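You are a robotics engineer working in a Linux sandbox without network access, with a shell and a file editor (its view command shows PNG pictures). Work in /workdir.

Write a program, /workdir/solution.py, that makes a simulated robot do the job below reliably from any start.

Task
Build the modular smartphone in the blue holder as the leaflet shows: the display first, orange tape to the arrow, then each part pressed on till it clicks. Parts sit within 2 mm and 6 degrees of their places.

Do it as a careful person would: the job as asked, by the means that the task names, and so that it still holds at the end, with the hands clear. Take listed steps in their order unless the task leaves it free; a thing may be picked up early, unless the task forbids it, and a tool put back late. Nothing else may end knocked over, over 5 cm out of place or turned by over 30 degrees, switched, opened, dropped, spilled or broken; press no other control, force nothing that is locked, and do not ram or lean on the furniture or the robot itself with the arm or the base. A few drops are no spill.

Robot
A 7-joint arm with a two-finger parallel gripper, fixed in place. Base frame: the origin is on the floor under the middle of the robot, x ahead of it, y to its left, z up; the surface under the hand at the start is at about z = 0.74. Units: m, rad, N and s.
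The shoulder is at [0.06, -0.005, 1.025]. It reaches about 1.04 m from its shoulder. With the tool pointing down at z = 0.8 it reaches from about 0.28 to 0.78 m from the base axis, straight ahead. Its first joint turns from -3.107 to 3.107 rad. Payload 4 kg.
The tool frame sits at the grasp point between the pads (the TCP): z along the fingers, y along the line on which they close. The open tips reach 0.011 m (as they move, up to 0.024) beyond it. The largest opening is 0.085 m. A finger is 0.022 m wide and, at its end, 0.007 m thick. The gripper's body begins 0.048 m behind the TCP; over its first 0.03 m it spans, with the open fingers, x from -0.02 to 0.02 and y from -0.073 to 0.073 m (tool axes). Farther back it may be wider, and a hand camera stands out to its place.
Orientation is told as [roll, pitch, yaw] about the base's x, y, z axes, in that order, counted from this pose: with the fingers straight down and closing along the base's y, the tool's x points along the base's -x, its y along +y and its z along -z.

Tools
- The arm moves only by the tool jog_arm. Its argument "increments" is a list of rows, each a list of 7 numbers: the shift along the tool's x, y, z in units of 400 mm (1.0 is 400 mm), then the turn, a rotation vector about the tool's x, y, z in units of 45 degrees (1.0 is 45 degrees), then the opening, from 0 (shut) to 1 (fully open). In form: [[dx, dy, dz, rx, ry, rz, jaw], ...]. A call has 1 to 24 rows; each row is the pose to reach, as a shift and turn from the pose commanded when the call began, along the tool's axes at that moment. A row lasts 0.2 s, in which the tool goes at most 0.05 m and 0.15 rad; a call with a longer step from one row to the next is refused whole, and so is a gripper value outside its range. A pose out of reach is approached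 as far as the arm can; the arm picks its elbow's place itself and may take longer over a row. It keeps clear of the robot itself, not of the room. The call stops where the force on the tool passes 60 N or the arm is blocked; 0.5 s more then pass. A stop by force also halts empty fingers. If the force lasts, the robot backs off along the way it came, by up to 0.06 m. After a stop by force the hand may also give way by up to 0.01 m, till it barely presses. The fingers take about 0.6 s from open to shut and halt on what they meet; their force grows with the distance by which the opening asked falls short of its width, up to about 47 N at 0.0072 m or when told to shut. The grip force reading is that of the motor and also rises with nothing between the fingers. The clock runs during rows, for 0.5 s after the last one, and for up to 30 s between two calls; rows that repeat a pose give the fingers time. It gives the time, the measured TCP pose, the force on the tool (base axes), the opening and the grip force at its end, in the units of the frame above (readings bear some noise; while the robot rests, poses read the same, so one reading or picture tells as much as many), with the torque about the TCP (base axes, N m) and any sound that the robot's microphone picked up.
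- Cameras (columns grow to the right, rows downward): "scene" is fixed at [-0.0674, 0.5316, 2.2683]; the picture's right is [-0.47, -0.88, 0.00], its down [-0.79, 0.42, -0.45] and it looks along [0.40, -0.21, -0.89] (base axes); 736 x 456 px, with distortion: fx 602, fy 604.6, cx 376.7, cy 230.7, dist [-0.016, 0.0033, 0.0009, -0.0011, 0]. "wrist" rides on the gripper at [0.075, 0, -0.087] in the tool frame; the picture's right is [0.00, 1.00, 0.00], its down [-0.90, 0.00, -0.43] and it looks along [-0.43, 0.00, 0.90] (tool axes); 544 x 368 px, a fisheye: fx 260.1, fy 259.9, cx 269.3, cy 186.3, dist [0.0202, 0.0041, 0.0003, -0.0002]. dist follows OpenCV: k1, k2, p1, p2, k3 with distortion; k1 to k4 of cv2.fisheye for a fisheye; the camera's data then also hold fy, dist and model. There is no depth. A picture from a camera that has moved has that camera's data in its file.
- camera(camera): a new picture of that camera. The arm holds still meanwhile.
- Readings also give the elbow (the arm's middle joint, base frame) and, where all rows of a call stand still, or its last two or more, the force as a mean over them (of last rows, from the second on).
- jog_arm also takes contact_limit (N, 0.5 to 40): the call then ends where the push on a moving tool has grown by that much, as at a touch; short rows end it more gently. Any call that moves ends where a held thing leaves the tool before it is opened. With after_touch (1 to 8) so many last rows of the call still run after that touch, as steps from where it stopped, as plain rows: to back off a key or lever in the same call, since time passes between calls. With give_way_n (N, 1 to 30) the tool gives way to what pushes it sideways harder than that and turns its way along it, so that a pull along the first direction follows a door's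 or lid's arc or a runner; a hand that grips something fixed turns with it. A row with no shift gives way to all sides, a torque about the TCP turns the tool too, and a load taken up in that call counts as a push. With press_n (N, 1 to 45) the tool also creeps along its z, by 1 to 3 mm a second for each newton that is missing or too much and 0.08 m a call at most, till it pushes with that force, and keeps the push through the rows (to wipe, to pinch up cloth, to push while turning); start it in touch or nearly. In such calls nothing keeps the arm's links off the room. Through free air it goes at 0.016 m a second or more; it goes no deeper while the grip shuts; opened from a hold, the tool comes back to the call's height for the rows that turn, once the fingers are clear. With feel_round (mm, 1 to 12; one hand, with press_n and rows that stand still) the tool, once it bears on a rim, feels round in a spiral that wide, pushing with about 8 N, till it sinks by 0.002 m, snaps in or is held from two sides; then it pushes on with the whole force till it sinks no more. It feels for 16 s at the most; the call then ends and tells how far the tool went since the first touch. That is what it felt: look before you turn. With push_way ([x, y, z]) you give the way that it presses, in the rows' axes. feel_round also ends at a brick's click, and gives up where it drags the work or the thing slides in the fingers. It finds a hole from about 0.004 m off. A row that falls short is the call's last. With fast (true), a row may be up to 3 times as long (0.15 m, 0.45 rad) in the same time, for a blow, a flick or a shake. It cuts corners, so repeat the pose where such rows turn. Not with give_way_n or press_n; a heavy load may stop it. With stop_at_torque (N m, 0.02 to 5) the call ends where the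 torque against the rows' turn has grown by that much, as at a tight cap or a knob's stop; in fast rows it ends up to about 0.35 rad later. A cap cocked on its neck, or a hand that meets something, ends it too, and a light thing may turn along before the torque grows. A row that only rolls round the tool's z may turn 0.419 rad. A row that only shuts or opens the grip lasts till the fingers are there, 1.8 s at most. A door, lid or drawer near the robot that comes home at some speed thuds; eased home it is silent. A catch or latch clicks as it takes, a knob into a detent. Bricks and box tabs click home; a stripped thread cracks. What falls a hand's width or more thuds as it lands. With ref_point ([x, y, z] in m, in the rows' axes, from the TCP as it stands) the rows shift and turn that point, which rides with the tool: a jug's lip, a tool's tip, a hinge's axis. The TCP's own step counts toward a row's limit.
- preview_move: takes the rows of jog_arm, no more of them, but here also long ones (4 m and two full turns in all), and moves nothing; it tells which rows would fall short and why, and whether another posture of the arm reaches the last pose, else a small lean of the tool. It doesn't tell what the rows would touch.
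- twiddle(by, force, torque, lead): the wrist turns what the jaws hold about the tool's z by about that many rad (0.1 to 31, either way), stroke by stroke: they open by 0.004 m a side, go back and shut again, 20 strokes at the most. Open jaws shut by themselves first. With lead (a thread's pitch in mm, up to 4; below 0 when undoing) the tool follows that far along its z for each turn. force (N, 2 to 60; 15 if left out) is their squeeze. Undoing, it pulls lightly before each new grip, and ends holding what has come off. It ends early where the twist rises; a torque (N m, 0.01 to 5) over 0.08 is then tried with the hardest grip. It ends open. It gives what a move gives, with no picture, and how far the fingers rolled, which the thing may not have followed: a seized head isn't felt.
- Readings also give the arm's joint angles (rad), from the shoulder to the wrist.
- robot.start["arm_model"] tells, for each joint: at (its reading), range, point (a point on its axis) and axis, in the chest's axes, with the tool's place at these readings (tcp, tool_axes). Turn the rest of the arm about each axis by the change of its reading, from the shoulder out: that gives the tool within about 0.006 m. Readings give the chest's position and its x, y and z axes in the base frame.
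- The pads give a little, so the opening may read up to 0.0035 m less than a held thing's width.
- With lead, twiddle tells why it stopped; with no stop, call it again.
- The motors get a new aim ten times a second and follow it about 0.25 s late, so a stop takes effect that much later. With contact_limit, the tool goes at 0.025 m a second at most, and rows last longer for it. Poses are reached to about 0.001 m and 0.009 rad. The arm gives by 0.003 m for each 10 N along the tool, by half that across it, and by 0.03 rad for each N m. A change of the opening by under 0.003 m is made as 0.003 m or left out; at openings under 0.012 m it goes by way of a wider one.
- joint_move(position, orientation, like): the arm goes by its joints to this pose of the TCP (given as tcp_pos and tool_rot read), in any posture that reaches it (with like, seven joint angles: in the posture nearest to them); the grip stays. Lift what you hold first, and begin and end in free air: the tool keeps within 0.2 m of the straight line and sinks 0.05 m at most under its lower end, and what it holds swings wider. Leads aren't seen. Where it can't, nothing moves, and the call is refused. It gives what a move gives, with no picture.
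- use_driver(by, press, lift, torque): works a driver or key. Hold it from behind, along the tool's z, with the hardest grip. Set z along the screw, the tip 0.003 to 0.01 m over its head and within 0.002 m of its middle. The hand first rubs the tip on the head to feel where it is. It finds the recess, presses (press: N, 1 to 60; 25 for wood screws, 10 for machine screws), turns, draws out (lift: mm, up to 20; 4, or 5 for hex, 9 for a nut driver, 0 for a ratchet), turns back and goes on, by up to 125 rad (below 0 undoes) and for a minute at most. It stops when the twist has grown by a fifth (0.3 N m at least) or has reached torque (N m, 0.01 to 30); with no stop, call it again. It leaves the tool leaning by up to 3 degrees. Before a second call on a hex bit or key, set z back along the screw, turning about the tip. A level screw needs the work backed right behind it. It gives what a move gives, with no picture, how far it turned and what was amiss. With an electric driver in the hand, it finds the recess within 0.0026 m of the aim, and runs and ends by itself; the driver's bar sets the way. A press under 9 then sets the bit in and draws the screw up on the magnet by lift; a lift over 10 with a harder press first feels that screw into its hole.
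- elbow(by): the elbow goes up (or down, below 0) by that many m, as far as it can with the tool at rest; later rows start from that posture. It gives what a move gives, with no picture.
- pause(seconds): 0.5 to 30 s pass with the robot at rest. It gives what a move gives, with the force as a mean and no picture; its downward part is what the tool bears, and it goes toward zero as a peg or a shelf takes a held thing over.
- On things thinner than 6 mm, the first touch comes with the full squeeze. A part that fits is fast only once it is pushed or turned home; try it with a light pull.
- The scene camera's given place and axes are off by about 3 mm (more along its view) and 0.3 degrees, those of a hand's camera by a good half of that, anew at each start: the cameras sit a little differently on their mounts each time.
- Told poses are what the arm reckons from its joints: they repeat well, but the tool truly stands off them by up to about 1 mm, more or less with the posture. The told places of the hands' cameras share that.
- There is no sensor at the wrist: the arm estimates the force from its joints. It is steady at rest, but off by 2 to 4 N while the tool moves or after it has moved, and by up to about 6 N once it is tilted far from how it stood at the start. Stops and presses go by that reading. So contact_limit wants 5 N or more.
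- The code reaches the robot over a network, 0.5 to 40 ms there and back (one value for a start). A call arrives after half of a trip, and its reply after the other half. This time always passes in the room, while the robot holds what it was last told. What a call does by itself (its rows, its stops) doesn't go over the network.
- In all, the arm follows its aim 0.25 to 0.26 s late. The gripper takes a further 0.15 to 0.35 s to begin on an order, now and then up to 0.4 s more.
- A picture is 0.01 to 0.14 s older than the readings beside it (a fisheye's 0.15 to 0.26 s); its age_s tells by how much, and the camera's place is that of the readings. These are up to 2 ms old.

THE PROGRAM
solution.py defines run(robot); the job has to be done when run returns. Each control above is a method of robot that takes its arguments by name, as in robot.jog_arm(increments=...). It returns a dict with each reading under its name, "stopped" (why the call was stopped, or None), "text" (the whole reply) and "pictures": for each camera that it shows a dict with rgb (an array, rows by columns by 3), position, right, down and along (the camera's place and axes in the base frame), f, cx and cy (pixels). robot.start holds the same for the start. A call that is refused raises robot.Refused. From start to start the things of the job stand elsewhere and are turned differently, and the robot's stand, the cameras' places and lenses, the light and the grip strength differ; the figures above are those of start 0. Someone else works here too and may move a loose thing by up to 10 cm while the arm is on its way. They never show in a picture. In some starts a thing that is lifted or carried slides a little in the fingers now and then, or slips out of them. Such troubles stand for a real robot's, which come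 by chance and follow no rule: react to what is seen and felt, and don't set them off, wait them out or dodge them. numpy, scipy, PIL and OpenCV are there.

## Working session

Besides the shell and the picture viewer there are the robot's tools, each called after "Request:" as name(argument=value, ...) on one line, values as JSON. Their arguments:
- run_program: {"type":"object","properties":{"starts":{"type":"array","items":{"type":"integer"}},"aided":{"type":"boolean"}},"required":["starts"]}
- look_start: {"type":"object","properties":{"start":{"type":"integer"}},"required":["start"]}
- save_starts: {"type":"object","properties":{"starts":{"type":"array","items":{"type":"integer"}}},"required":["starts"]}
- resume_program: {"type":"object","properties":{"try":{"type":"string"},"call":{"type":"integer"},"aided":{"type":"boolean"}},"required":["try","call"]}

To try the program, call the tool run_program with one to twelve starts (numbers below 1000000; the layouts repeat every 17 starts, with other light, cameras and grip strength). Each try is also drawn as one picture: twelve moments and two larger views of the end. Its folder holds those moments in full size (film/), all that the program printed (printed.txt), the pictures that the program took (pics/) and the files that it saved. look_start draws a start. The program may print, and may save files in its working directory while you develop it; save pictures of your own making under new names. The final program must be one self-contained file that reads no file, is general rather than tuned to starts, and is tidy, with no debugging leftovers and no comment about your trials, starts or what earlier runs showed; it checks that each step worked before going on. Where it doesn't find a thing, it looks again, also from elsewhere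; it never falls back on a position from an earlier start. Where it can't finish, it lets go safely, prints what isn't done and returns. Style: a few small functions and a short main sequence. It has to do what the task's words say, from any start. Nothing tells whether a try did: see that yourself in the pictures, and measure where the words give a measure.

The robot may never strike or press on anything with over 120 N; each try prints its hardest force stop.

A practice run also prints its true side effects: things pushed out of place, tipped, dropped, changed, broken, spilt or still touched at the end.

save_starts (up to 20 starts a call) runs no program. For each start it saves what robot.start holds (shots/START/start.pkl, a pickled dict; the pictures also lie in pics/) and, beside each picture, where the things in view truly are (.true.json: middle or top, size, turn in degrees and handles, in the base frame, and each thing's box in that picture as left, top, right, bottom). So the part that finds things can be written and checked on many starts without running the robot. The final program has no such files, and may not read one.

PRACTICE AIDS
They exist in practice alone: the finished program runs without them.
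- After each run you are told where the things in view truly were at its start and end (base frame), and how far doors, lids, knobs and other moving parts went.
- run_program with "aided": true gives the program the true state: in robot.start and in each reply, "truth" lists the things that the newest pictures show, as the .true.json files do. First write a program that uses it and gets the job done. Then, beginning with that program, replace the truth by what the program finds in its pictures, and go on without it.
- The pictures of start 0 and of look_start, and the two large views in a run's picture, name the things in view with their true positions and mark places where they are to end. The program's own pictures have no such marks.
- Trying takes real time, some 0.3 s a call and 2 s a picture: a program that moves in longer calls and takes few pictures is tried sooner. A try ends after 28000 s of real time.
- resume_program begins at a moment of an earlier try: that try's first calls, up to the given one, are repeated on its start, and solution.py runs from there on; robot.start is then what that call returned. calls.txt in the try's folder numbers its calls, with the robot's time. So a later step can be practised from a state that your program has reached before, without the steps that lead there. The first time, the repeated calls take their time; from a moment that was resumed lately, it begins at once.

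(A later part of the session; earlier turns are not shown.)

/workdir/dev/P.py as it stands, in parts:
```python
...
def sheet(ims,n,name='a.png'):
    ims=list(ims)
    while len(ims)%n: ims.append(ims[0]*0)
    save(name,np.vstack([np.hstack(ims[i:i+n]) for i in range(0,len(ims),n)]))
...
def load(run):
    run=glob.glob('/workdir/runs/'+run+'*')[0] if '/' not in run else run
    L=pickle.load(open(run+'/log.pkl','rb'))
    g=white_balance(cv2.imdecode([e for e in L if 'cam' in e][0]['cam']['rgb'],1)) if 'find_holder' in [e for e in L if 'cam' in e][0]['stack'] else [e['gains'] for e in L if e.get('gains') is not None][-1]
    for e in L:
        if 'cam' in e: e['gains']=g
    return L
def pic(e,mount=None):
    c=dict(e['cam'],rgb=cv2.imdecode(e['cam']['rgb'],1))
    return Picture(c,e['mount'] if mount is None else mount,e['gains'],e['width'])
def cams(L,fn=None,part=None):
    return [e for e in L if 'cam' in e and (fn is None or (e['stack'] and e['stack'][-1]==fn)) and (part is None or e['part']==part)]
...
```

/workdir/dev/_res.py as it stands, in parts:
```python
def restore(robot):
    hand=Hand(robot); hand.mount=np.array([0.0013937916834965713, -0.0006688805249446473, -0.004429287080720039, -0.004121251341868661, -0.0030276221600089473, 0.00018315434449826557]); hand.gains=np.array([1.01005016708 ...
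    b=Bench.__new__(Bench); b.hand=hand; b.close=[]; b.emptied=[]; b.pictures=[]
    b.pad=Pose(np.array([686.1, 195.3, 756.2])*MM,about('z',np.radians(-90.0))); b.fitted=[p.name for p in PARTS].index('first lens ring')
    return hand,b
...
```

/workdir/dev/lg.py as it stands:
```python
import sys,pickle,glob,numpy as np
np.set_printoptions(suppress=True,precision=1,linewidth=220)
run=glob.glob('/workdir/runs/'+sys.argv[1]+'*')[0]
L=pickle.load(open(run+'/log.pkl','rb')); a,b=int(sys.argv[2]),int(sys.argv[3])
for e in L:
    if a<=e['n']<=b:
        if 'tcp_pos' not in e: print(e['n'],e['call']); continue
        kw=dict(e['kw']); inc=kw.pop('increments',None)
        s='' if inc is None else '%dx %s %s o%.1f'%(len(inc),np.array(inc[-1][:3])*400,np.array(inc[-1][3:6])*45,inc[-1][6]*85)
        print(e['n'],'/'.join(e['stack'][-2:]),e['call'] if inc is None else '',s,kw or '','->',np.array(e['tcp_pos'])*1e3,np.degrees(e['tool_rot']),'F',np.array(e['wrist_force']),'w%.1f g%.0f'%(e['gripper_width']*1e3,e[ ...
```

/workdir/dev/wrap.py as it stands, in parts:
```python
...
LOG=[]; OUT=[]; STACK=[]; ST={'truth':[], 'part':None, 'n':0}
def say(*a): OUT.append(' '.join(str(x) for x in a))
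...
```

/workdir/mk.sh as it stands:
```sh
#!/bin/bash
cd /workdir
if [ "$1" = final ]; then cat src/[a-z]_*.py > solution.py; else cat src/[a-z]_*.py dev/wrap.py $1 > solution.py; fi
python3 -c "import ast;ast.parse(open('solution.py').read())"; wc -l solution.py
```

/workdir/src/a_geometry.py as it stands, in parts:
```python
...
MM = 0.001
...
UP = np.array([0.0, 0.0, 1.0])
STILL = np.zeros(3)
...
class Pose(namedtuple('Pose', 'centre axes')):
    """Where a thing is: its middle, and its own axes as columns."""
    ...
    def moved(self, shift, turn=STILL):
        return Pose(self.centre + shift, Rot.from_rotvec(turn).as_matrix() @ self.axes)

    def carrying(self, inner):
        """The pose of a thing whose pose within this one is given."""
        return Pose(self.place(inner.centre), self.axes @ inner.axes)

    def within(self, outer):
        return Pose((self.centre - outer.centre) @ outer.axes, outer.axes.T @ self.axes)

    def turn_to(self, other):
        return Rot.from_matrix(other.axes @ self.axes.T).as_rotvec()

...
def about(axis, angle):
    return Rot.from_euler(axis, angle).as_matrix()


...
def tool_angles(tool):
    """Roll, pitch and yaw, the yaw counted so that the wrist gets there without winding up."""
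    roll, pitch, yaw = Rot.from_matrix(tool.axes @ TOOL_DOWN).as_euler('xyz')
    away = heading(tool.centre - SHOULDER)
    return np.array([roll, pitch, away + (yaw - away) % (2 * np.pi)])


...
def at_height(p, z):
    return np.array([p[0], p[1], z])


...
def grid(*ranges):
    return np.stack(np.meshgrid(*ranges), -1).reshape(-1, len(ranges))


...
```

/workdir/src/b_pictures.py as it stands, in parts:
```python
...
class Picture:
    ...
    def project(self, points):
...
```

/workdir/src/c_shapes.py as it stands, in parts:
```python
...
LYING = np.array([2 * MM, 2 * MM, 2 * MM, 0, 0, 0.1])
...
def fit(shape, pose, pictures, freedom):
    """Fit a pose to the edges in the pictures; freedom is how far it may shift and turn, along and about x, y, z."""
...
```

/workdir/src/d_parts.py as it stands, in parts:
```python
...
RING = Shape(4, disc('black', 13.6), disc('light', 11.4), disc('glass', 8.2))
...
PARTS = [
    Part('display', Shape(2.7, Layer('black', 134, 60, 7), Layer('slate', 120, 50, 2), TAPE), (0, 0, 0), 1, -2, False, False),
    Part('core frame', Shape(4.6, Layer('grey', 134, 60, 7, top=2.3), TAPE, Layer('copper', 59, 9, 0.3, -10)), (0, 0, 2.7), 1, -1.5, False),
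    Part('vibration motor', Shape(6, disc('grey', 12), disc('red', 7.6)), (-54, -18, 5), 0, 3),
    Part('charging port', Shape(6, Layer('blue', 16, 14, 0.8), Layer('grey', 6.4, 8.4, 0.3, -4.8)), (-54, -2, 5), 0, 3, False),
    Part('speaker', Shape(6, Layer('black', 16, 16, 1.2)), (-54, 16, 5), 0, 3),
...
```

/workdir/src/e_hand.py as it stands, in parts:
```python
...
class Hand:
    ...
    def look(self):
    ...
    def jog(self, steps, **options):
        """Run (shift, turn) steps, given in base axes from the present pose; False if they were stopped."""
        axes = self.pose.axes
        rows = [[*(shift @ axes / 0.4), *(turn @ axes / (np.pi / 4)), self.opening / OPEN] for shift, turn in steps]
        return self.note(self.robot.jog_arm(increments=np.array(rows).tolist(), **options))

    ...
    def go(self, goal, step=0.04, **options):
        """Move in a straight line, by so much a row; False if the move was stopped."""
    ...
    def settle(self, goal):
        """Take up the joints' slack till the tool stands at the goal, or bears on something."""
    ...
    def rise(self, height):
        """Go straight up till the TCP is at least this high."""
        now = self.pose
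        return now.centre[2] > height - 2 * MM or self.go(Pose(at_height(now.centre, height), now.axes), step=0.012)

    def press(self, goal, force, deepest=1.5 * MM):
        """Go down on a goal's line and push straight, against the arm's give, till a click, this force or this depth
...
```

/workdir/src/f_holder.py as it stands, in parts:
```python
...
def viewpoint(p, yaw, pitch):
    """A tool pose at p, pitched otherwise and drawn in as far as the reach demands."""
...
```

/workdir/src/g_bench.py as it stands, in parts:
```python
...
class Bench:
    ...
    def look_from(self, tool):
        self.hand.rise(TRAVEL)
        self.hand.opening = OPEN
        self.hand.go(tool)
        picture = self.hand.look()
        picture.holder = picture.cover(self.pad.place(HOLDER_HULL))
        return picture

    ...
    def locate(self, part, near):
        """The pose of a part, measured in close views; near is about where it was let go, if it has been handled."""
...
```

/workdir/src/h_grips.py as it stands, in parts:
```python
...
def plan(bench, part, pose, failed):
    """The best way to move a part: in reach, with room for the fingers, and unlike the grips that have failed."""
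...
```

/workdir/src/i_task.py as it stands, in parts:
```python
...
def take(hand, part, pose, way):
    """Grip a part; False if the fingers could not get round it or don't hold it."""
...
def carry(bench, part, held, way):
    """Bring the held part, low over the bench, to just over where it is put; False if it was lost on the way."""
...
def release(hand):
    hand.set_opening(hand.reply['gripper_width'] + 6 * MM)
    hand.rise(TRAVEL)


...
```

```bash
cd /workdir && cat $(ls -d runs/* | tail -1)/trace.txt | cut -c1-220
```

```text
   rival_mark 0.00
  inspect #3 at [674. -45. 748.] -> 0.68 [674.  -44.7 747.8] y106.9 t0 err [1.  0.3 0.8] y63.9 (tilt 0)
  plan [674, -45, 771]@[0, 210] -> [687, 140, 799]@[0, 180] w14 
  take True e [-0.4  0.2  0.3] w 13.5 F 43
  carry True w 13.5 F 43
   truth [('lens r', [0.686, 0.139, 0.783], -167.0, 0)]
try [0. 0. 0.] 0.0 h 1.6 [ 0.2 -0.1  1.9] 0
try [-0.8  0.   0. ] 0.0 h 1.7 [-0.8  0.5  2. ] 0
try [0.8 0.  0. ] 0.0 h 1.7 [ 0.5 -0.1  1.8] 0
try [ 0.  -0.8  0. ] 0.0 h 1.5 [ 0.  -0.5  1.7] 0
try [-0.8 -0.8  0. ] 0.0 h 1.6 [-0.6 -0.5  1.8] 0
try [ 0.8 -0.8  0. ] 0.0 h 1.6 [ 0.4 -0.3  1.7] 0
try [0.  0.8 0. ] 0.0 h 1.8 [0.  1.3 2. ] 0
try [-0.8  0.8  0. ] 0.0 h 1.6 [-1.   1.   1.9] 0
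try [0.8 0.8 0. ] 0.0 h 1.8 [0.9 1.  2.1] 0
try [0. 0. 0.] 7.0 h 1.7 [-0.1 -0.   1.9] 0
try [0. 0. 0.] 14.0 h 1.7 [0.2 0.2 2. ] 0
try [0. 0. 0.] 21.0 h 1.7 [0.1 0.1 1.9] 0
     #181 press t=1481  snap [686.1 139.9 799.5] [-1.4, -0.1, 7.3]
try [0. 0. 0.] 28.0 h 0.4 [-0.2  0.4  0.6] 1
   truth [('lens r', [0.686, 0.14, 0.781], -139.0, 0)]
```

```bash
cd /workdir && cat > dev/e4.py <<'EOF'
def tr(hand,names=('lens ring',)):
    hand.look()
    say('   truth',[(t['name'][:6],t['centre'],t['yaw'],t['tilt']) for t in ST['truth'] if t['name'] in names][:1])
def _run(robot):
    hand,b=restore(robot)
    part=PARTS[18]._replace(tips=0.5)
    b.pictures=[b.look_from(viewpoint(at_height(b.pad.centre+[-0.2,0,0],0.87),np.pi,0.3))]
    pose=b.locate(part,np.array([.674,-.0446,.748]))
    way=plan(b,part,pose,[])
    take(hand,part,pose,way)
    carry(b,part,pose.within(way.take),way); tr(hand)
    put=way.put.moved(STILL,UP*np.radians(17))
    hand.go(put.moved(UP*0.005)); hand.settle(put.moved(UP*0.004))
    hand.press(put,5); hand.jog([(-UP*0.012,STILL)]*2); tr(hand)
    for k in range(16):
        hand.jog([(STILL,UP*np.radians(1.2))]*2)
        say(k,np.degrees(tool_angles(hand.pose)).round(1),hand.reply['wrist_force'],hand.reply['ft_torque'],hand.clicks); tr(hand)
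        if hand.clicks: break
    hand.jog([(UP*0.012,STILL)]*2)
    release(hand); tr(hand)
EOF
python3 dev/mkres.py 019_start29 1104 dev/e4.py && ./mk.sh dev/_res.py
cat > dev/t33.py <<'EOF'
exec(open('/workdir/dev/P.py').read())
L=load('023_start29'); L2=load('022_start29')
def top(p,c,yaw,half=0.009,size=300):
    s=np.linspace(-half,half,size); X,Y=np.meshgrid(s,s); P=np.stack([X,-Y,0*X],-1)@about('z',yaw).T+c
    return np.clip(cv2.remap(p.rgb,np.float32(p.project(P)),None,cv2.INTER_LANCZOS4),0,255).astype(np.uint8)
ims=[]
for LL,c,yaw,sl in((L,[.674,-.0447,.7478],-137,slice(1,4)),(L2,[.8046,.1571,.743],177,slice(1,4))):
    E=cams(LL)[sl]; P=[pic(e) for e in E]
    pose=fit(RING,Pose(np.array(c),np.eye(3)),P,LYING)
    t=[top(p,pose.centre+UP*0.002,np.radians(yaw)) for p in P]; ims+=t+[np.mean(t,0).astype(np.uint8)]
sheet(ims,4)
EOF
python3 dev/t33.py
```

```text
1159 solution.py
```

Request:
resume_program(try="019_start29", call=1104, aided=true)

```text
start 29: the program ran to its end; ended at 1397 s after 96 calls; force stops 0; side effects: none; picture: runs/024_start29/film.png
truly, at the start (base frame, m): display module middle [0.556, 0.438, 0.753], turned -87.0 degrees; core frame middle [0.651, 0.443, 0.754], turned -87.0 degrees; speaker module middle [0.552, 0.079, 0.755], turned -101.0 degrees; charging port module middle [0.542, 0.028, 0.755], turned -101.0 degrees; vibration motor middle [0.532, -0.023, 0.755], turned -101.0 degrees; module bracket middle [0.694, -0.108, 0.754], turned -101.0 degrees; logic board middle [0.561, 0.324, 0.753], turned -87.0 degrees; processor shield middle [0.522, -0.074, 0.754], turned -101.0 degrees; sim holder middle [0.596, 0.017, 0.754], turned -101.0 degrees; wide camera middle [0.586, -0.034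, 0.754], turned -101.0 degrees; zoom camera middle [0.576, -0.085, 0.754], turned -101.0 degrees; earpiece module middle [0.66, 0.058, 0.754], turned -101.0 degrees; slim battery middle [0.656, 0.329, 0.755], turned -87.0 degrees; charging coil middle [0.751, 0.333, 0.754], turned -87.0 degrees; teal back shell middle [0.746, 0.447, 0.755], turned -87.0 degrees; camera bezel middle [0.709, -0.031, 0.754], turned -101.0 degrees
truly, at the end (base frame, m): display module middle [0.685, 0.195, 0.757], turned -90.0 degrees; core frame middle [0.685, 0.195, 0.761], turned -90.0 degrees; wide camera middle [0.702, 0.14, 0.766], turned -90.0 degrees; teal back shell middle [0.685, 0.195, 0.766], turned -90.0 degrees; camera bezel middle [0.694, 0.14, 0.773], turned -90.0 degrees; lens ring middle [0.686, 0.14, 0.777], turned -130.0 degrees; lens ring middle [0.803, 0.156, 0.742], turned 177.0 degrees; module parts board middle [0.629, -0.016, 0.748], turned -101.0 degrees; phone leaflet middle [0.939, 0.195, 0.873], turned -90.0 degrees; housing parts board middle [0.653, 0.403, 0.749], turned -87.0 degrees; spares board middle [0.66, -0.275, 0.749], turned -90.0 degrees
calls 96 clicks 0 last None real 120 cpu 2
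```

```bash
cd /workdir && cat $(ls -d runs/* | tail -1)/trace.txt | cut -c1-220
```

```text
   rival_mark 0.00
  inspect #3 at [674. -45. 748.] -> 0.64 [674.  -44.6 747.8] y-87.3 t0 err [1.  0.4 0.8] y49.7 (tilt 0)
  plan [674, -45, 771]@[0, 210] -> [687, 140, 799]@[0, 180] w14 
  take True e [ 0.3  0.2 -0.2] w 13.5 F 43
  carry True w 13.5 F 42
   truth [('lens r', [0.685, 0.139, 0.783], -167.0, 0)]
  press F5 -> 1.2 | [0.5 0.1 1.7]2 [0.7 0.1 1.2]3 [0. -0.  1.2]5 [0. -0.  1.2]8 [0. 0.1 1.3]3
   truth [('lens r', [0.686, 0.139, 0.777], -150.0, 0)]
0 [ -0.    0.4 198.3] [-7.3, -0.7, 20.1] [-0.05, 0.03, -0.13] 0
   truth [('lens r', [0.687, 0.139, 0.777], -148.0, 0)]
1 [  0.    0.8 199.2] [-5.4, -0.8, 19.1] [-0.04, -0.05, -0.18] 0
   truth [('lens r', [0.687, 0.139, 0.777], -148.0, 0)]
2 [  0.2   0.7 200.4] [-5.5, -1.5, 17.9] [0.14, -0.1, -0.2] 0
   truth [('lens r', [0.687, 0.139, 0.777], -146.0, 0)]
3 [ -0.1   0.7 201.7] [-5.2, -1.2, 17.9] [0.05, -0.06, -0.22] 0
   truth [('lens r', [0.687, 0.139, 0.777], -145.0, 0)]
4 [  0.    0.7 202.7] [-5.4, -0.6, 18.0] [0.07, -0.11, -0.2] 0
   truth [('lens r', [0.687, 0.14, 0.777], -144.0, 0)]
5 [ -0.1   0.7 204.3] [-6.7, -0.9, 18.4] [0.16, -0.18, -0.18] 0
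   truth [('lens r', [0.687, 0.14, 0.777], -143.0, 0)]
6 [  0.1   0.6 205.2] [-5.7, -0.3, 16.6] [0.1, -0.14, -0.25] 0
   truth [('lens r', [0.687, 0.14, 0.777], -142.0, 0)]
7 [ -0.1   0.9 206.4] [-3.4, 0.1, 16.8] [0.12, -0.14, -0.24] 0
   truth [('lens r', [0.687, 0.14, 0.777], -141.0, 0)]
8 [  0.1   0.7 207.6] [-4.2, -1.2, 16.8] [0.22, 0.0, -0.21] 0
   truth [('lens r', [0.687, 0.14, 0.777], -139.0, 0)]
9 [  0.1   0.7 208.8] [-3.2, -1.1, 16.4] [0.21, -0.04, -0.19] 0
   truth [('lens r', [0.687, 0.14, 0.777], -138.0, 0)]
10 [ -0.1   0.6 210.3] [-2.5, -1.1, 17.3] [0.17, 0.15, -0.17] 0
   truth [('lens r', [0.687, 0.14, 0.777], -137.0, 0)]
11 [  0.1   0.7 211.2] [-2.7, -1.6, 16.8] [0.28, 0.09, -0.13] 0
   truth [('lens r', [0.687, 0.14, 0.777], -136.0, 0)]
12 [ -0.2   0.5 212.5] [-4.5, -0.2, 18.3] [0.17, 0.01, -0.09] 0
   truth [('lens r', [0.687, 0.14, 0.777], -135.0, 0)]
13 [  0.1   0.5 213.9] [-4.8, -0.1, 18.9] [0.12, -0.02, -0.13] 0
   truth [('lens r', [0.687, 0.14, 0.777], -133.0, 0)]
14 [  0.2   0.6 214.9] [-3.1, -0.4, 18.1] [0.07, -0.01, -0.11] 0
   truth [('lens r', [0.687, 0.14, 0.777], -132.0, 0)]
15 [  0.    0.9 216.3] [-3.3, -0.6, 18.1] [0.03, -0.01, -0.18] 0
   truth [('lens r', [0.687, 0.14, 0.777], -131.0, 0)]
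   truth [('lens r', [0.686, 0.14, 0.777], -130.0, 0)]
```

View /workdir/view/a.png

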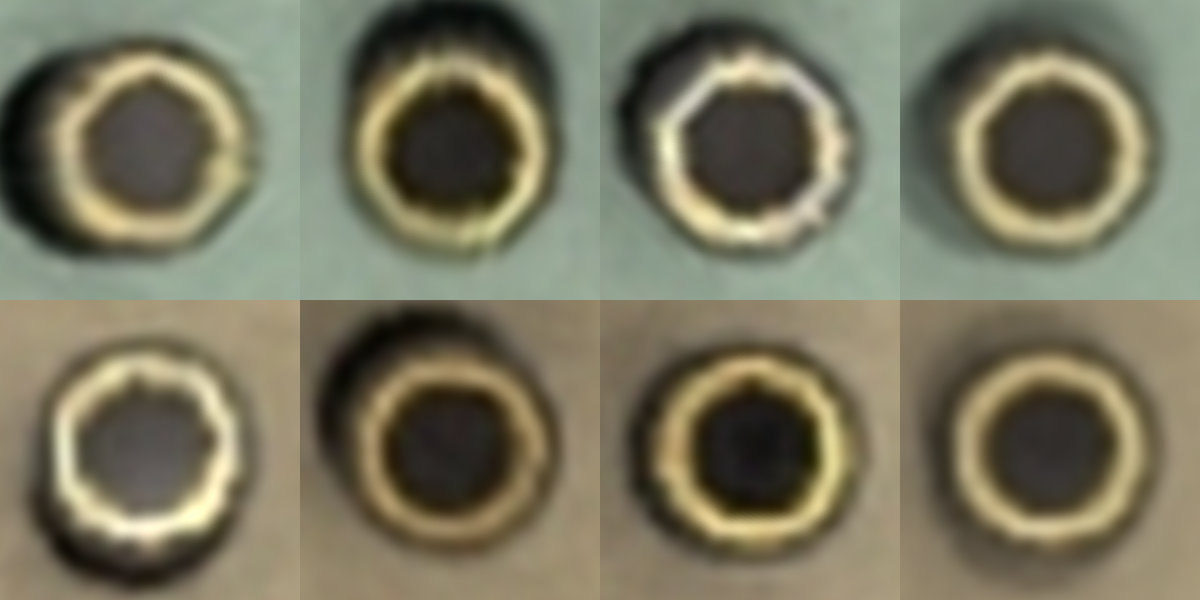

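```bash
cd /workdir && python3 dev/lg.py 023_start29 163 184 | cut -c1-170; echo; python3 dev/lg.py 021_start29 77 86 | cut -c1-170; grep -n "since the first" -r runs/021_start29/trace.txt | head -1 >/dev/null; python3 - <<'EOF'
import pickle
L=pickle.load(open('/workdir/runs/021_start29/log.pkl','rb'))
for e in L:
    if 'feel_round' in e['kw']: print({k:v for k,v in e.items() if k not in('truth','kw')})
EOF
```

```text
163 press  2x [-0.1  0.1  2.7] [0. 0. 0.] o5.6  -> [686.8 139.9 801. ] [   0.     0.  -159.1] F [-2.   0.   2.9] w13.5 g43  
164 press  2x [-0.3  0.   2.7] [0. 0. 0.] o5.6  -> [686.8 139.9 800.9] [   0.     0.1 -159.1] F [-3.2 -0.4  6.4] w13.5 g43  
165 press  2x [-1.5 -0.3  2.7] [ 0.  -0.3  0. ] o5.6  -> [686.7 140.  800.9] [   0.2    0.1 -159. ] F [-1.5  0.3 10. ] w13.5 g43  
166 press  2x [-0.8 -0.2  2.7] [ 0.  -0.2 -0. ] o5.6  -> [686.8 139.9 800.8] [  -0.1    0.  -159. ] F [-1.8  0.  13.2] w13.5 g42  
167 press  2x [-0.8 -0.1  2.7] [ 0.  -0.2  0. ] o5.6  -> [686.7 139.9 800.8] [   0.     0.2 -159. ] F [-1.9 -0.3 16.7] w13.5 g43  
168 press  2x [-0.8 -0.2  2.7] [ 0.  -0.2  0. ] o5.6  -> [686.8 139.9 800.8] [   0.    0. -159.] F [-1.7  0.3 20.5] w13.5 g43  
169 press  2x [  3.9   0.7 -14.3] [-0.1  0.8  0. ] o5.6  -> [686.4 139.7 801. ] [  -0.1   -0.1 -159. ] F [-0.3  0.4  4.3] w13.5 g43  
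170   2x [-0.  -0.  -4.1] [ 0.  0. -0.] o5.6  -> [686.3 139.5 805.3] [   0.    -0.1 -159. ] F [-0.9  0.8  2.5] w13.5 g43  
171   2x [ 0.  -0.1  1.2] [-0.   0.1 -7. ] o5.6  -> [686.1 139.7 803.7] [   0.    -0.2 -151.8] F [-1.7  0.5  2. ] w13.5 g43  
172   1x [0.1 0.1 0.4] [0. 0. 0.] o5.6  -> [686.2 139.6 803.8] [   0.    -0.2 -151.9] F [-1.7  0.5  2.1] w13.5 g43  
173   1x [0.1 0.  0.5] [0. 0. 0.] o5.6  -> [686.8 140.3 802.5] [   0.    -0.2 -151.9] F [-2.3 -0.2  1.9] w13.5 g43  
174   1x [-0.6  0.3 -0.5] [0. 0. 0.] o5.6  -> [686.9 138.4 803.9] [   0.    -0.1 -151.9] F [-2.1  0.5  1.3] w13.5 g42  
175   1x [ 0.  -1.1  0.6] [0. 0. 0.] o5.6  -> [686.1 139.5 802.5] [   0.    -0.2 -151.9] F [-2.   0.   1.1] w13.5 g43  
176   1x [ 0.2 -0.  -0.5] [0. 0. 0.] o5.6  -> [686.  139.9 803.8] [   0.    -0.2 -151.9] F [-2.2  0.2  1. ] w13.5 g42  
177   1x [0.1 0.3 0.5] [0. 0. 0.] o5.6  -> [686.1 139.7 802.7] [   0.    -0.2 -151.9] F [-2.2  0.3  1.1] w13.5 g43  
178   1x [ 0.1  0.1 -0.4] [0. 0. 0.] o5.6  -> [686.1 139.7 802.7] [   0.    -0.2 -151.9] F [-2.2  0.3  1.2] w13.5 g43  
179 press  2x [0.1 0.1 2.7] [0. 0. 0.] o5.6  -> [686.3 139.9 801.1] [   0.    -0.1 -151.9] F [-1.5  1.   2.4] w13.5 g43  
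180 press  2x [-0.1  0.1  2.7] [0. 0. 0.] o5.6  -> [686.5 140.  800.8] [   0.    -0.1 -151.9] F [-2.6  0.8  6.1] w13.5 g43  
181 press  2x [-1.4 -0.5  2.7] [ 0.1 -0.3 -0. ] o5.6  -> [686.1 139.9 799.5] [   0.1    0.1 -151.9] F [-1.4 -0.1  7.3] w13.5 g43  snap
182 press  2x [ 1.4  0.5 -5. ] [-0.1  0.3  0. ] o5.6  -> [686.1 140.  799.7] [   0.    -0.1 -151.9] F [-0.2  0.8  2.2] w13.5 g42  
183   2x [-0.   0.  -5.4] [ 0. -0.  0.] o5.6  -> [686.7 139.7 805.4] [   0.1   -0.2 -151.9] F [-0.4  0.2 -1.4] w13.5 g43  
184  pause  {'seconds': 0.5} -> [686.6 139.8 805.2] [   0.1   -0.2 -151.9] F [-0.4  0.2 -1.3] w13.5 g43  

77 press  2x [0.1 0.1 1.7] [0. 0. 0.] o5.6  -> [686.4 139.8 802.8] [  -0.1    0.  -180. ] F [-0.6  0.6  1. ] w13.5 g43  
78 press  2x [-0.1  0.1  1.7] [0. 0. 0.] o5.6  -> [686.3 139.7 801.7] [  -0.1    0.  -180. ] F [-1.1  0.   0.7] w13.5 g43  
79 press  2x [-0.   0.   1.7] [0. 0. 0.] o5.6  -> [686.6 139.8 800.3] [  -0.1    0.  -180. ] F [-1.1  0.2  3.2] w13.5 g42  
80 press  2x [-0.2  0.1  1.7] [0. 0. 0.] o5.6  -> [686.6 139.8 800.3] [  -0.1    0.  -180. ] F [-1.7  0.1  5.1] w13.5 g43  
81 press  2x [-0.9  0.2  1.7] [-0.  -0.2  0. ] o5.6  -> [686.6 139.8 800.2] [  -0.2    0.1 -180. ] F [-1.8  0.5  7.4] w13.5 g42  
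82 press  2x [ 0.9 -0.2 -3.6] [ 0.   0.2 -0. ] o5.6  -> [686.3 139.7 800.3] [  -0.1    0.  -180. ] F [-1.4  0.4  2.4] w13.5 g43  
83 press  2x [-0.   0.1  2.7] [0. 0. 0.] o5.6  -> [686.5 139.9 800.1] [  -0.1    0.1 -180. ] F [-2.8  0.2  5.7] w13.5 g43  
84 press  2x [-1.2  0.2  2.7] [-0.  -0.2  0. ] o5.6  -> [686.4 139.8 799. ] [  -0.2    0.1 -180. ] F [-3.1  0.4  7.3] w13.5 g43  snap
85 press  2x [ 1.2 -0.2 -4.1] [ 0.   0.2 -0. ] o5.6  -> [686.4 139.8 799. ] [ -0.1   0.1 180. ] F [-1.8  0.4  3.9] w13.5 g43  
86  pause  {'seconds': 0.5} -> [686.4 139.8 799. ] [  -0.1    0.  -180. ] F [-1.8  0.4  4. ] w13.5 g42  
{'stopped': None, 'time_s': 1392.2, 'tcp_pos': [0.7023, 0.1392, 0.8003], 'tool_rot': [-0.003, 0.012, -3.136], 'wrist_force': [3.3, 3.6, 6.7], 'mean force': [-1.92, 0.0, 9.02], 'ft_torque': [0.27, -0.18, -0.09], 'gripper_width': 0.0135, 'grasp_force': 43.5, 'joint angles': [0.321, 1.054, 0.288, 0.939, -0.274, 1.168, -0.065], 'elbow': [0.41, 0.1101, 1.2311], "joints allow a turn about the tool's z of": [3.316, -3.491], 'the tool went since the first touch': [-0.0006, -0.0011, 0.0001], 'chest position': [-0.0001, 0.0001, 1.0248], 'chest axes': [[1.0, 0.0, 0.0], [0.0, 1.0, -0.0001], [0.0, 0.0001, 1.0]], 'call': 'jog_arm', 'stack': (), 'part': None, 'n': 61}
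```

```bash
cd /workdir && cat > dev/e5.py <<'EOF'
def tr(hand,names=('lens ring',)):
    hand.look()
    say('   truth',[(t['name'][:6],t['centre'],t['yaw'],t['tilt']) for t in ST['truth'] if t['name'] in names])
def _run(robot):
    hand,b=restore(robot)
    b.pictures=[b.look_from(viewpoint(at_height(b.pad.centre+[-0.2,0,0],0.87),np.pi,0.3))]
    def attempt(put,F):
        c=hand.clicks
        hand.go(put.moved(UP*0.005)); hand.settle(put.moved(UP*0.004))
        h=hand.press(put,F,deepest=MM); OUT.pop()
        e=[e for e in LOG if 'tcp_pos' in e][-2]
        say('try',(put.centre-way.put.centre)*1e3,np.degrees(way.put.turn_to(put))[2].round(),'h %.1f'%(h*1e3),(np.array(e['tcp_pos'])+np.mean(hand.offsets,0)-way.put.centre)*1e3,e['wrist_force'],hand.clicks)
        if hand.clicks==c: hand.rise(put.centre[2]+0.006)
        return hand.clicks>c
    part=PARTS[18]._replace(tips=0.5)
    pose=b.locate(part,np.array([.674,-.0446,.748]))
    way=plan(b,part,pose,[]); take(hand,part,pose,way); carry(b,part,pose.within(way.take),way); tr(hand)
    for d in (2.4,2,1.6,1.2,0.8,0.4,0,-0.4,-0.8):
        if attempt(way.put.moved(np.array([d,0.2,0])*MM,UP*np.radians(32)),14): break
    tr(hand); release(hand)
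    part=PARTS[17]._replace(tips=0.5)
    pose=b.locate(part,np.array([.803,.156,.743]))
    way=plan(b,part,pose,[]); take(hand,part,pose,way); carry(b,part,pose.within(way.take),way); tr(hand)
    for d in grid([0,-1,1],[0,-1,1],[0])*0.4*MM:
        if attempt(way.put.carrying(pose.within(way.take)).moved(d,UP*np.radians(22)).carrying(way.take.within(pose)),38): break
    tr(hand); release(hand)
EOF
python3 dev/mkres.py 019_start29 1104 dev/e5.py && ./mk.sh dev/_res.py
```

```text
1165 solution.py
```

Request:
resume_program(try="019_start29", call=1104, aided=true)

```text
start 29: the program ran to its end; ended at 1603 s after 311 calls; force stops 0; side effects: none; picture: runs/025_start29/film.png
truly, at the start (base frame, m): display module middle [0.556, 0.438, 0.753], turned -87.0 degrees; core frame middle [0.651, 0.443, 0.754], turned -87.0 degrees; speaker module middle [0.552, 0.079, 0.755], turned -101.0 degrees; charging port module middle [0.542, 0.028, 0.755], turned -101.0 degrees; vibration motor middle [0.532, -0.023, 0.755], turned -101.0 degrees; module bracket middle [0.694, -0.108, 0.754], turned -101.0 degrees; logic board middle [0.561, 0.324, 0.753], turned -87.0 degrees; processor shield middle [0.522, -0.074, 0.754], turned -101.0 degrees; sim holder middle [0.596, 0.017, 0.754], turned -101.0 degrees; wide camera middle [0.586, -0.034, 0.754], turned -101.0 degrees; zoom camera middle [0.576, -0.085, 0.754], turned -101.0 degrees; earpiece module middle [0.66, 0.058, 0.754], turned -101.0 degrees; slim battery middle [0.656, 0.329, 0.755], turned -87.0 degrees; charging coil middle [0.751, 0.333, 0.754], turned -87.0 degrees; teal back shell middle [0.746, 0.447, 0.755], turned -87.0 degrees; camera bezel middle [0.709,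 -0.031, 0.754], turned -101.0 degrees
truly, at the end (base frame, m): display module middle [0.693, 0.19, 0.762], turned -96.0 degrees; core frame middle [0.693, 0.19, 0.766], turned -97.0 degrees; wide camera middle [0.704, 0.133, 0.771], turned -96.0 degrees; teal back shell middle [0.693, 0.19, 0.771], turned -97.0 degrees; camera bezel middle [0.696, 0.134, 0.778], turned -97.0 degrees; lens ring middle [0.688, 0.135, 0.781], turned -141.0 degrees; lens ring middle [0.806, 0.151, 0.742], turned 177.0 degrees; module parts board middle [0.629, -0.016, 0.748], turned -101.0 degrees; phone leaflet middle [0.939, 0.195, 0.873], turned -90.0 degrees; housing parts board middle [0.653, 0.403, 0.749], turned -87.0 degrees; spares board middle [0.66, -0.275, 0.749], turned -90.0 degrees
calls 311 clicks 1 last None real 313 cpu 4
```

```bash
cd /workdir && cat $(ls -d runs/* | tail -1)/trace.txt | cut -c1-220
```

```text
   rival_mark 0.00
  inspect #3 at [674. -45. 748.] -> 0.62 [674.  -44.6 747.8] y10.3 t0 err [1.  0.4 0.8] y-32.7 (tilt 0)
  plan [674, -45, 771]@[0, 210] -> [687, 140, 799]@[0, 180] w14 
  take True e [ 0.2  0.3 -0.2] w 13.5 F 43
  carry True w 13.5 F 43
   truth [('lens r', [0.686, 0.139, 0.784], -167.0, 0), ('lens r', [0.803, 0.156, 0.742], 177.0, 0)]
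try [2.4 0.2 0. ] 32.0 h 1.3 [1.6 0.5 1.3] [-6.6, 0.2, 19.8] 0
try [2.  0.2 0. ] 32.0 h 1.2 [1.6 0.4 1.2] [-4.2, 0.6, 19.4] 0
try [1.6 0.2 0. ] 32.0 h 1.2 [1.3 0.3 1.2] [-3.7, -0.5, 15.7] 0
try [1.2 0.2 0. ] 32.0 h 1.2 [0.9 0.2 1.2] [-2.9, -0.6, 17.3] 0
try [0.8 0.2 0. ] 32.0 h 1.2 [ 1.  -0.2  1.2] [-2.5, -0.1, 15.3] 0
try [0.4 0.2 0. ] 32.0 h 1.1 [0.7 0.5 1.1] [-0.2, 0.2, 18.6] 0
try [0.  0.2 0. ] 32.0 h 1.3 [0.4 0.1 1.3] [-1.1, -0.3, 18.0] 0
try [-0.4  0.2  0. ] 32.0 h 1.3 [0.2 0.1 1.3] [-0.4, 0.0, 16.0] 0
     #130 press t=1438  snap [686.2 140.  799.3] [-1.5, -0.9, 5.9]
try [-0.8  0.2  0. ] 32.0 h 0.2 [-0.1  0.4  0.2] [-1.5, -0.9, 5.9] 1
   truth [('lens r', [0.685, 0.14, 0.776], -135.0, 0), ('lens r', [0.803, 0.156, 0.742], 177.0, 0)]
   rival_mark 0.00
  inspect #135 at [803. 156. 743.] -> 0.63 [804.6 157.1 742.9] y-180.0 t0 err [1.6 1.1 0.9] y3.0 (tilt 0)
  plan [807, 157, 768]@[15, 180] -> [706, 140, 801]@[15, 180] w14 
  take False e [0.4 0.4 2.9] w 6.0 F 0
  carry False w 6.0 F 0
   truth [('lens r', [0.806, 0.151, 0.742], 177.0, 0)]
try [-0.2  0.9  0. ] 22.0 h -1.1 [ 0.1  1.  -1.1] [0.2, -0.8, 26.9] 1
try [-0.6  0.9  0. ] 22.0 h -1.1 [-0.1  1.3 -1.1] [-0.8, -0.2, 34.2] 1
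try [0.2 0.9 0. ] 22.0 h -2.1 [ 1.2 -1.9 -2.1] [1.0, -3.6, 38.4] 1
     #228 press t=1530 stopped in row 2: the held thing left the tool; the commanded pose is now the measured one  [699.5 157.2 800.4] [-2.0, -0.9, 2.5]
try [-0.2  0.5  0. ] 22.0 h -1.6 [ 1.  -1.5 -1.6] [4.1, -17.9, 8.1] 1
try [-0.6  0.5  0. ] 22.0 h -2.3 [ 1.1 -2.1 -2.3] [3.3, -2.4, 35.9] 1
     #262 press t=1560 stopped in row 2: the held thing left the tool; the commanded pose is now the measured one  [702.5 154.  800.4] [-1.6, 1.4, 3.6]
try [0.2 0.5 0. ] 22.0 h -0.8 [ 0.9 -1.   1.5] [0.5, -13.7, 4.4] 1
try [-0.2  1.3  0. ] 22.0 h -1.5 [ 0.4  0.5 -1.5] [-2.0, -1.1, 11.0] 1
try [-0.6  1.3  0. ] 22.0 h -1.3 [-1.4  4.6 -1.3] [-1.1, 2.1, 6.7] 1
     #288  t=1583 stopped in row 1: the held thing left the tool; the commanded pose is now the measured one  [706.  140.5 807. ] [-1.0, -0.7, 0.5]
     #307 press t=1599 stopped in row 2: the arm was blocked (hand on something outside); the commanded pose is now the measured one  [706.9 141.7 805.7] [-1.3, -0.4, 4.8]
try [0.2 1.3 0. ] 22.0 h 4.5 [1.5 0.8 3.5] [-0.3, -1.6, 42.3] 1
   truth [('lens r', [0.687, 0.138, 0.781], -141.0, 1), ('lens r', [0.806, 0.151, 0.742], 177.0, 0)]
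```

```bash
cd /workdir && python3 dev/lg.py 025_start29 150 166 | cut -c1-170; echo; python3 dev/lg.py 022_start29 14 28 | cut -c1-170; python3 - <<'EOF'
import pickle,numpy as np
np.set_printoptions(suppress=True,precision=1,linewidth=220)
for r in('021','022','023','025'):
    L=[e for e in pickle.load(open(f'/workdir/runs/{r}_start29/log.pkl','rb')) if 'tcp_pos' in e]; print(r); out=[]
    for a,b,c in zip(L,L[1:],L[2:]):
        if b['stack'][-1:]==('take',) and c['stack'][-1:]!=('take',): print('  took at',np.array(b['tcp_pos'])*1e3,np.degrees(b['tool_rot']))
        if b['stack'][-1:]==('press',) and (b.get('heard') or b['wrist_force'][2]>12 and c['wrist_force'][2]<b['wrist_force'][2]-5) and b['n']<190:
            print('  ',b['n'],'pre',np.array(a['tcp_pos'])*1e3,a['wrist_force'],'at',np.array(b['tcp_pos'])*1e3,np.degrees(b['tool_rot']),b['wrist_force'],b.get('heard') or '')
EOF
```

```text
150 take  1x [-0.2 -0.2  0.1] [-0.3 -0.  -0.1] o21.6  -> [806.2 156.5 789.9] [   0.1   15.2 -179.9] F [-1.   0.   1.8] w21.9 g0  
151 take  1x [ 0.1 -0.3 -0.4] [0. 0. 0.] o21.6  -> [806.1 156.3 790. ] [  0.   15.2 180. ] F [-2.  -0.3  2.6] w21.9 g0  
152 take  1x [ 0.2 -0.5 -0.3] [0. 0. 0.] o21.6  -> [805.9 157.8 791.1] [   0.    15.2 -180. ] F [-0.6 -0.9  2.2] w21.9 g0  
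153 take  1x [0.1 0.7 0.6] [0. 0. 0.] o21.6  -> [806.1 156.4 790. ] [  0.   15.2 180. ] F [-0.2  0.4  1.8] w21.9 g0  
154 take  19x [-5.4 -0.5 20.5] [-0.  -0.2  0. ] o21.6 {'contact_limit': 7} -> [806.3 157.3 768.9] [  0.   15.2 180. ] F [-2.5 -0.7  2.3] w21.9 g0  
155 take  1x [-0.3  0.3  0.8] [0. 0. 0.] o21.6  -> [806.6 157.3 767.9] [  0.   15.2 180. ] F [-1.8 -0.4  1.9] w21.9 g0  
156 take  1x [-0.3  0.3 -0. ] [0. 0. 0.] o21.6  -> [805.7 156.4 767.8] [  0.   15.2 180. ] F [-1.  -0.1  2.3] w21.9 g0  
157 take  1x [ 0.4 -0.4  0.1] [0. 0. 0.] o21.6  -> [806.6 157.5 768.2] [  0.   15.2 180. ] F [-0.8 -0.5  2.1] w21.9 g0  
158 take  1x [-0.4  0.5  0.2] [0. 0. 0.] o21.6  -> [805.5 156.6 767.7] [  0.   15.2 180. ] F [-1.  -0.9  2.5] w21.9 g0  
159 take  1x [ 0.6 -0.2  0.1] [0. 0. 0.] o21.6  -> [807.1 156.6 767.8] [  0.   15.2 180. ] F [-1.2 -0.6  3.5] w21.9 g0  
160 take  1x [-0.7 -0.2 -0.2] [0. 0. 0.] o21.6  -> [806.  157.2 768.2] [  0.   15.2 180. ] F [-0.6 -1.9  3.3] w21.9 g0  
161 take  3x [0. 0. 0.] [0. 0. 0.] o5.6  -> [806.6 157.3 770.7] [   0.    15.3 -180. ] F [-0.5 -1.8  4.3] w6.0 g0  
162 carry  5x [ 10.1   0.  -37.1] [ 0.  0. -0.] o5.6  -> [805.9 156.7 806.4] [  0.   15.2 180. ] F [-0.4 -0.5  2.3] w6.0 g0  
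163  pause  {'seconds': 0.5} -> [805.9 156.8 806.1] [  0.   15.2 180. ] F [-0.4 -0.5  2.3] w6.0 g0  
164 camera
165   4x [-97.8  16.4 -26.7] [  5.7  -0.2 -21.3] o5.6  -> [704.5 140.5 807.1] [   0.1   14.9 -157.9] F [-0.9  0.2  2. ] w6.0 g0  
166   1x [-0.4  0.   1.5] [0. 0. 0.] o5.6  -> [704.9 140.6 805.5] [   0.1   14.9 -158. ] F [-1.4 -0.2  2.4] w6.0 g0  

14 take  3x [-4.7 -0.3 19.2] [ 0.5 -0.1 -0.2] o21.6  -> [806.4 156.9 792. ] [  -0.4   15.  -179.8] F [-1.8 -0.2  3.2] w21.6 g0  
15 take  1x [-0.4 -0.   1.2] [-0.3 -0.   0.1] o21.6  -> [806.7 157.2 791.2] [ -0.1  14.7 179.7] F [-1.3 -0.5  2.9] w21.6 g0  
16 take  1x [-0.5  0.2  0.5] [ 0.   0.2 -0.1] o21.6  -> [806.3 157.7 790.3] [   0.    15.3 -179.9] F [-1.8 -1.5  2.7] w21.6 g0  
17 take  1x [-0.   0.6 -0.1] [ 0.  -0.2  0. ] o21.6  -> [805.9 156.1 789.7] [   0.    15.1 -180. ] F [-1.4  0.   2.7] w21.6 g0  
18 take  1x [ 0.4 -0.6 -0.5] [0. 0. 0.] o21.6  -> [806.8 157.3 791.5] [   0.    15.1 -180. ] F [-1.1 -0.6  1.9] w21.6 g0  
19 take  1x [-0.6  0.3  0.7] [0. 0. 0.] o21.6  -> [806.  156.3 790.1] [   0.    15.2 -180. ] F [-1.9 -0.8  2.3] w21.6 g0  
20 take  1x [ 0.3 -0.5 -0.2] [0. 0. 0.] o21.6  -> [806.8 157.2 790.1] [   0.1   15.1 -180. ] F [-1.2 -0.8  2.3] w21.6 g0  
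21 take  1x [-0.3  0.2 -0.4] [0. 0. 0.] o21.6  -> [805.8 156.7 790.7] [   0.    15.1 -180. ] F [-0.4 -0.5  1.4] w21.6 g0  
22 take  20x [-5.2 -0.2 21.1] [ 0.  -0.1 -0. ] o21.6 {'contact_limit': 7} -> [806.1 156.9 768.7] [   0.    15.1 -180. ] F [ 0.3 -0.7  3.7] w21.6 g0  
23 take  1x [-0.  -0.   0.6] [0. 0. 0.] o21.6  -> [806.1 156.8 767.7] [   0.    15.1 -180. ] F [-0.6 -0.4  3.5] w21.6 g0  
24 take  3x [0. 0. 0.] [0. 0. 0.] o5.6  -> [806.  156.8 767.6] [   0.    15.1 -180. ] F [-0.6 -0.3  3.6] w13.5 g44  
25  pause  {'seconds': 0.5} -> [806.  156.8 767.6] [   0.    15.1 -180. ] F [-0.6 -0.4  3.6] w13.5 g44  
26 camera
27 carry  5x [ 10.8   0.  -40.1] [ 0. -0. -0.] o5.6  -> [806.6 157.  809.8] [   0.1   15.1 -180. ] F [-0.9 -2.4  2.7] w13.5 g44  
28 carry  7x [-98.5  17.5 -25.8] [ 0.1 -0.1 -0. ] o5.6  -> [705.1 139.1 808.7] [  -0.1   14.7 -180. ] F [-1.6 -0.3  3.6] w13.5 g44  
021
  took at [673.1 -44.9 770.7] [  -0.1   -0.1 -150. ]
   57 pre [702.8 139.8 799.9] [-2.2, -1.7, 46.2] at [703.  139.8 799.8] [  -0.1    0.2 -179.6] [-3.3, -1.3, 49.7] 
   84 pre [686.5 139.9 800.1] [-2.8, 0.2, 5.7] at [686.4 139.8 799. ] [  -0.2    0.1 -180. ] [-3.1, 0.4, 7.3] snap
022
  took at [806.  156.8 767.6] [   0.    15.1 -180. ]
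   50 pre [704.7 139.5 802.2] [-3.0, -2.2, 32.4] at [704.7 140.  800.2] [   0.2   15.3 -179.9] [-1.4, -1.4, 33.6] snap
  took at [673.  -45.1 770.6] [   0.    -0.1 -150.2]
   107 pre [686.3 139.9 800.1] [-2.1, -1.5, 43.0] at [686.3 139.9 800. ] [  -0.2    0.3 -179.8] [-2.9, -1.3, 46.9] 
023
  took at [672.8 -44.7 771.1] [   0.     0.1 -150.1]
   41 pre [686.5 139.5 800.7] [-1.9, 0.4, 16.0] at [686.5 139.5 800.7] [   0.1    0.  -180. ] [-1.4, 0.8, 18.1] 
   51 pre [685.7 140.  800.8] [-1.4, 1.2, 16.4] at [685.5 140.  800.8] [   0.     0.3 -179.9] [-0.6, 1.0, 19.7] 
   62 pre [686.8 139.5 800.8] [-4.8, -0.9, 17.5] at [686.8 139.5 800.8] [ -0.1  -0.2 179.9] [-3.5, -0.7, 21.2] 
   73 pre [686.3 139.  800.6] [-0.3, 2.4, 16.0] at [686.4 139.  800.6] [ -0.2   0.1 179.9] [-0.7, 2.1, 19.5] 
   85 pre [685.7 138.9 800.7] [-1.2, 2.3, 16.8] at [685.6 138.9 800.7] [  -0.1    0.1 -180. ] [-0.5, 2.0, 20.4] 
   99 pre [686.6 139.2 800.7] [-4.1, 0.4, 17.0] at [686.8 139.3 800.7] [   0.     0.  -179.9] [-3.6, -0.1, 20.4] 
   109 pre [686.4 140.8 800.9] [-1.0, -0.3, 16.8] at [686.3 140.8 800.9] [   0.     0.2 -179.9] [-1.7, -0.1, 20.8] 
   125 pre [685.3 140.5 800.7] [-1.5, -0.7, 16.1] at [685.3 140.5 800.7] [   0.     0.2 -179.9] [-3.2, -1.1, 20.5] 
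   136 pre [687.  140.4 800.9] [-2.8, -2.2, 15.6] at [686.9 140.4 800.9] [  -0.1    0.  -179.8] [-3.3, -1.9, 19.1] 
   147 pre [686.1 139.6 800.8] [-2.0, 0.3, 15.9] at [686.1 139.6 800.8] [  -0.1    0.  -172.9] [-1.1, 0.7, 19.4] 
   157 pre [686.6 139.8 800.8] [-0.8, -0.7, 16.3] at [686.6 139.8 800.8] [  -0.1    0.1 -166.2] [-2.5, -1.1, 20.2] 
   168 pre [686.7 139.9 800.8] [-1.9, -0.3, 16.7] at [686.8 139.9 800.8] [   0.    0. -159.] [-1.7, 0.3, 20.5] 
   181 pre [686.5 140.  800.8] [-2.6, 0.8, 6.1] at [686.1 139.9 799.5] [   0.1    0.1 -151.9] [-1.4, -0.1, 7.3] snap
025
  took at [673.4 -44.5 770.6] [  -0.1   -0.1 -150. ]
   34 pre [688.  140.1 800.5] [-5.7, 1.2, 15.7] at [687.9 140.1 800.4] [   0.1    0.1 -148.2] [-6.6, 0.2, 19.8] 
   45 pre [687.7 140.  800.4] [-3.4, 0.7, 15.3] at [687.9 140.  800.3] [  -0.1   -0.3 -148.1] [-4.2, 0.6, 19.4] 
   60 pre [687.5 140.  800.4] [-3.3, 0.7, 12.4] at [687.6 139.9 800.3] [  -0.3    0.  -148. ] [-3.7, -0.5, 15.7] 
   76 pre [687.3 139.8 800.3] [-2.9, -0.4, 13.9] at [687.2 139.8 800.3] [  -0.1    0.2 -148. ] [-2.9, -0.6, 17.3] 
   88 pre [687.4 139.5 800.4] [-2.6, -0.1, 12.0] at [687.3 139.4 800.3] [   0.1    0.4 -148. ] [-2.5, -0.1, 15.3] 
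   98 pre [687.  140.1 800.2] [0.1, -0.2, 14.7] at [687.  140.1 800.2] [   0.     0.1 -148. ] [-0.2, 0.2, 18.6] 
   109 pre [686.6 139.7 800.4] [-0.4, -0.7, 14.4] at [686.7 139.7 800.4] [   0.1    0.2 -147.9] [-1.1, -0.3, 18.0] 
   123 pre [686.5 139.6 800.4] [-0.9, 0.3, 12.6] at [686.5 139.7 800.4] [   0.     0.3 -148. ] [-0.4, 0.0, 16.0] 
   130 pre [685.9 139.9 800.6] [-2.8, 1.2, 4.7] at [686.2 140.  799.3] [   0.     0.1 -147.9] [-1.5, -0.9, 5.9] snap
  took at [806.6 157.3 770.7] [   0.    15.3 -180. ]
   175 pre [704.9 140.4 800.2] [-0.6, -0.7, 23.6] at [704.8 140.6 800.1] [  -0.1   15.  -158. ] [0.2, -0.8, 26.9] 
   189 pre [704.5 140.5 800.6] [-1.3, -1.0, 13.6] at [704.6 140.7 800.5] [   0.1   15.3 -157.9] [-5.3, -1.9, 26.5] 
```

```bash
cd /workdir && cat > dev/e6.py <<'EOF'
def _run(robot):
    hand,b=restore(robot)
    b.pictures=[b.look_from(viewpoint(at_height(b.pad.centre+[-0.2,0,0],0.87),np.pi,0.3))]
    part=PARTS[17]._replace(tips=0.5)
    pose=b.locate(part,np.array([.674,-.0446,.748]))
    way=plan(b,part,pose,[]); take(hand,part,pose,way); carry(b,part,pose.within(way.take),way)
    E=lambda:'%s F%s'%((hand.pose.centre-way.put.centre)*1e3,np.array(hand.reply['wrist_force']))
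    for ax in (0,1):
      for d in (-3,-2.2,-1.5,-0.8,0,0.8,1.5,2.2,3):
        put=way.put.moved(np.eye(3)[ax]*d*MM)
        hand.go(put.moved(UP*0.005)); hand.settle(put.moved(UP*0.004)); s=E()
        hand.press(put,6,deepest=MM); OUT.pop()
        e=[e for e in LOG if 'tcp_pos' in e][-2]
        say(ax,d,'from',s,'to',(np.array(e['tcp_pos'])+np.mean(hand.offsets,0)-way.put.centre)*1e3,e['wrist_force'],hand.clicks)
        hand.rise(put.centre[2]+0.006)
    hand.go(way.put.moved(UP*0.005)); hand.settle(way.put.moved(UP*0.004)); hand.press(way.put,5); hand.jog([(-UP*0.002,STILL)]*2)
    for ax,sg,n in ((0,1,6),(0,-1,12),(0,1,6),(1,1,6),(1,-1,12),(1,1,6)):
        o=[]
        for k in range(n):
            hand.jog([(np.eye(3)[ax]*sg*0.6*MM,STILL)]*2); o.append(E())
        say('slide',ax,sg,' '.join(o).replace('  ',' ').replace('[ ','['))
    release(hand)
EOF
python3 dev/mkres.py 019_start29 1104 dev/e6.py && ./mk.sh dev/_res.py
```

```text
1161 solution.py
```

Request:
resume_program(try="019_start29", call=1104, aided=false)

```text
start 29: the program ran to its end; ended at 1568 s after 273 calls; force stops 0; side effects: none; picture: runs/026_start29/film.png
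truly, at the start (base frame, m): display module middle [0.556, 0.438, 0.753], turned -87.0 degrees; core frame middle [0.651, 0.443, 0.754], turned -87.0 degrees; speaker module middle [0.552, 0.079, 0.755], turned -101.0 degrees; charging port module middle [0.542, 0.028, 0.755], turned -101.0 degrees; vibration motor middle [0.532, -0.023, 0.755], turned -101.0 degrees; module bracket middle [0.694, -0.108, 0.754], turned -101.0 degrees; logic board middle [0.561, 0.324, 0.753], turned -87.0 degrees; processor shield middle [0.522, -0.074, 0.754], turned -101.0 degrees; sim holder middle [0.596, 0.017, 0.754], turned -101.0 degrees; wide camera middle [0.586, -0.034, 0.754], turned -101.0 degrees; zoom camera middle [0.576, -0.085, 0.754], turned -101.0 degrees; earpiece module middle [0.66, 0.058, 0.754], turned -101.0 degrees; slim battery middle [0.656, 0.329, 0.755], turned -87.0 degrees; charging coil middle [0.751, 0.333, 0.754], turned -87.0 degrees; teal back shell middle [0.746, 0.447, 0.755], turned -87.0 degrees; camera bezel middle [0.709, -0.031, 0.754], turned -101.0 degrees
truly, at the end (base frame, m): display module middle [0.685, 0.195, 0.757], turned -90.0 degrees; core frame middle [0.685, 0.195, 0.761], turned -90.0 degrees; zoom camera middle [0.686, 0.139, 0.766], turned 90.0 degrees; teal back shell middle [0.685, 0.195, 0.766], turned -90.0 degrees; camera bezel middle [0.694, 0.14, 0.773], turned -90.0 degrees; lens ring middle [0.702, 0.14, 0.777], turned -173.0 degrees; lens ring middle [0.803, 0.156, 0.742], turned 177.0 degrees; module parts board middle [0.629, -0.016, 0.748], turned -101.0 degrees; phone leaflet middle [0.939, 0.195, 0.873], turned -90.0 degrees; housing parts board middle [0.653, 0.403, 0.749], turned -87.0 degrees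; spares board middle [0.66, -0.275, 0.749], turned -90.0 degrees
calls 273 clicks 0 last None real 296 cpu 2
```

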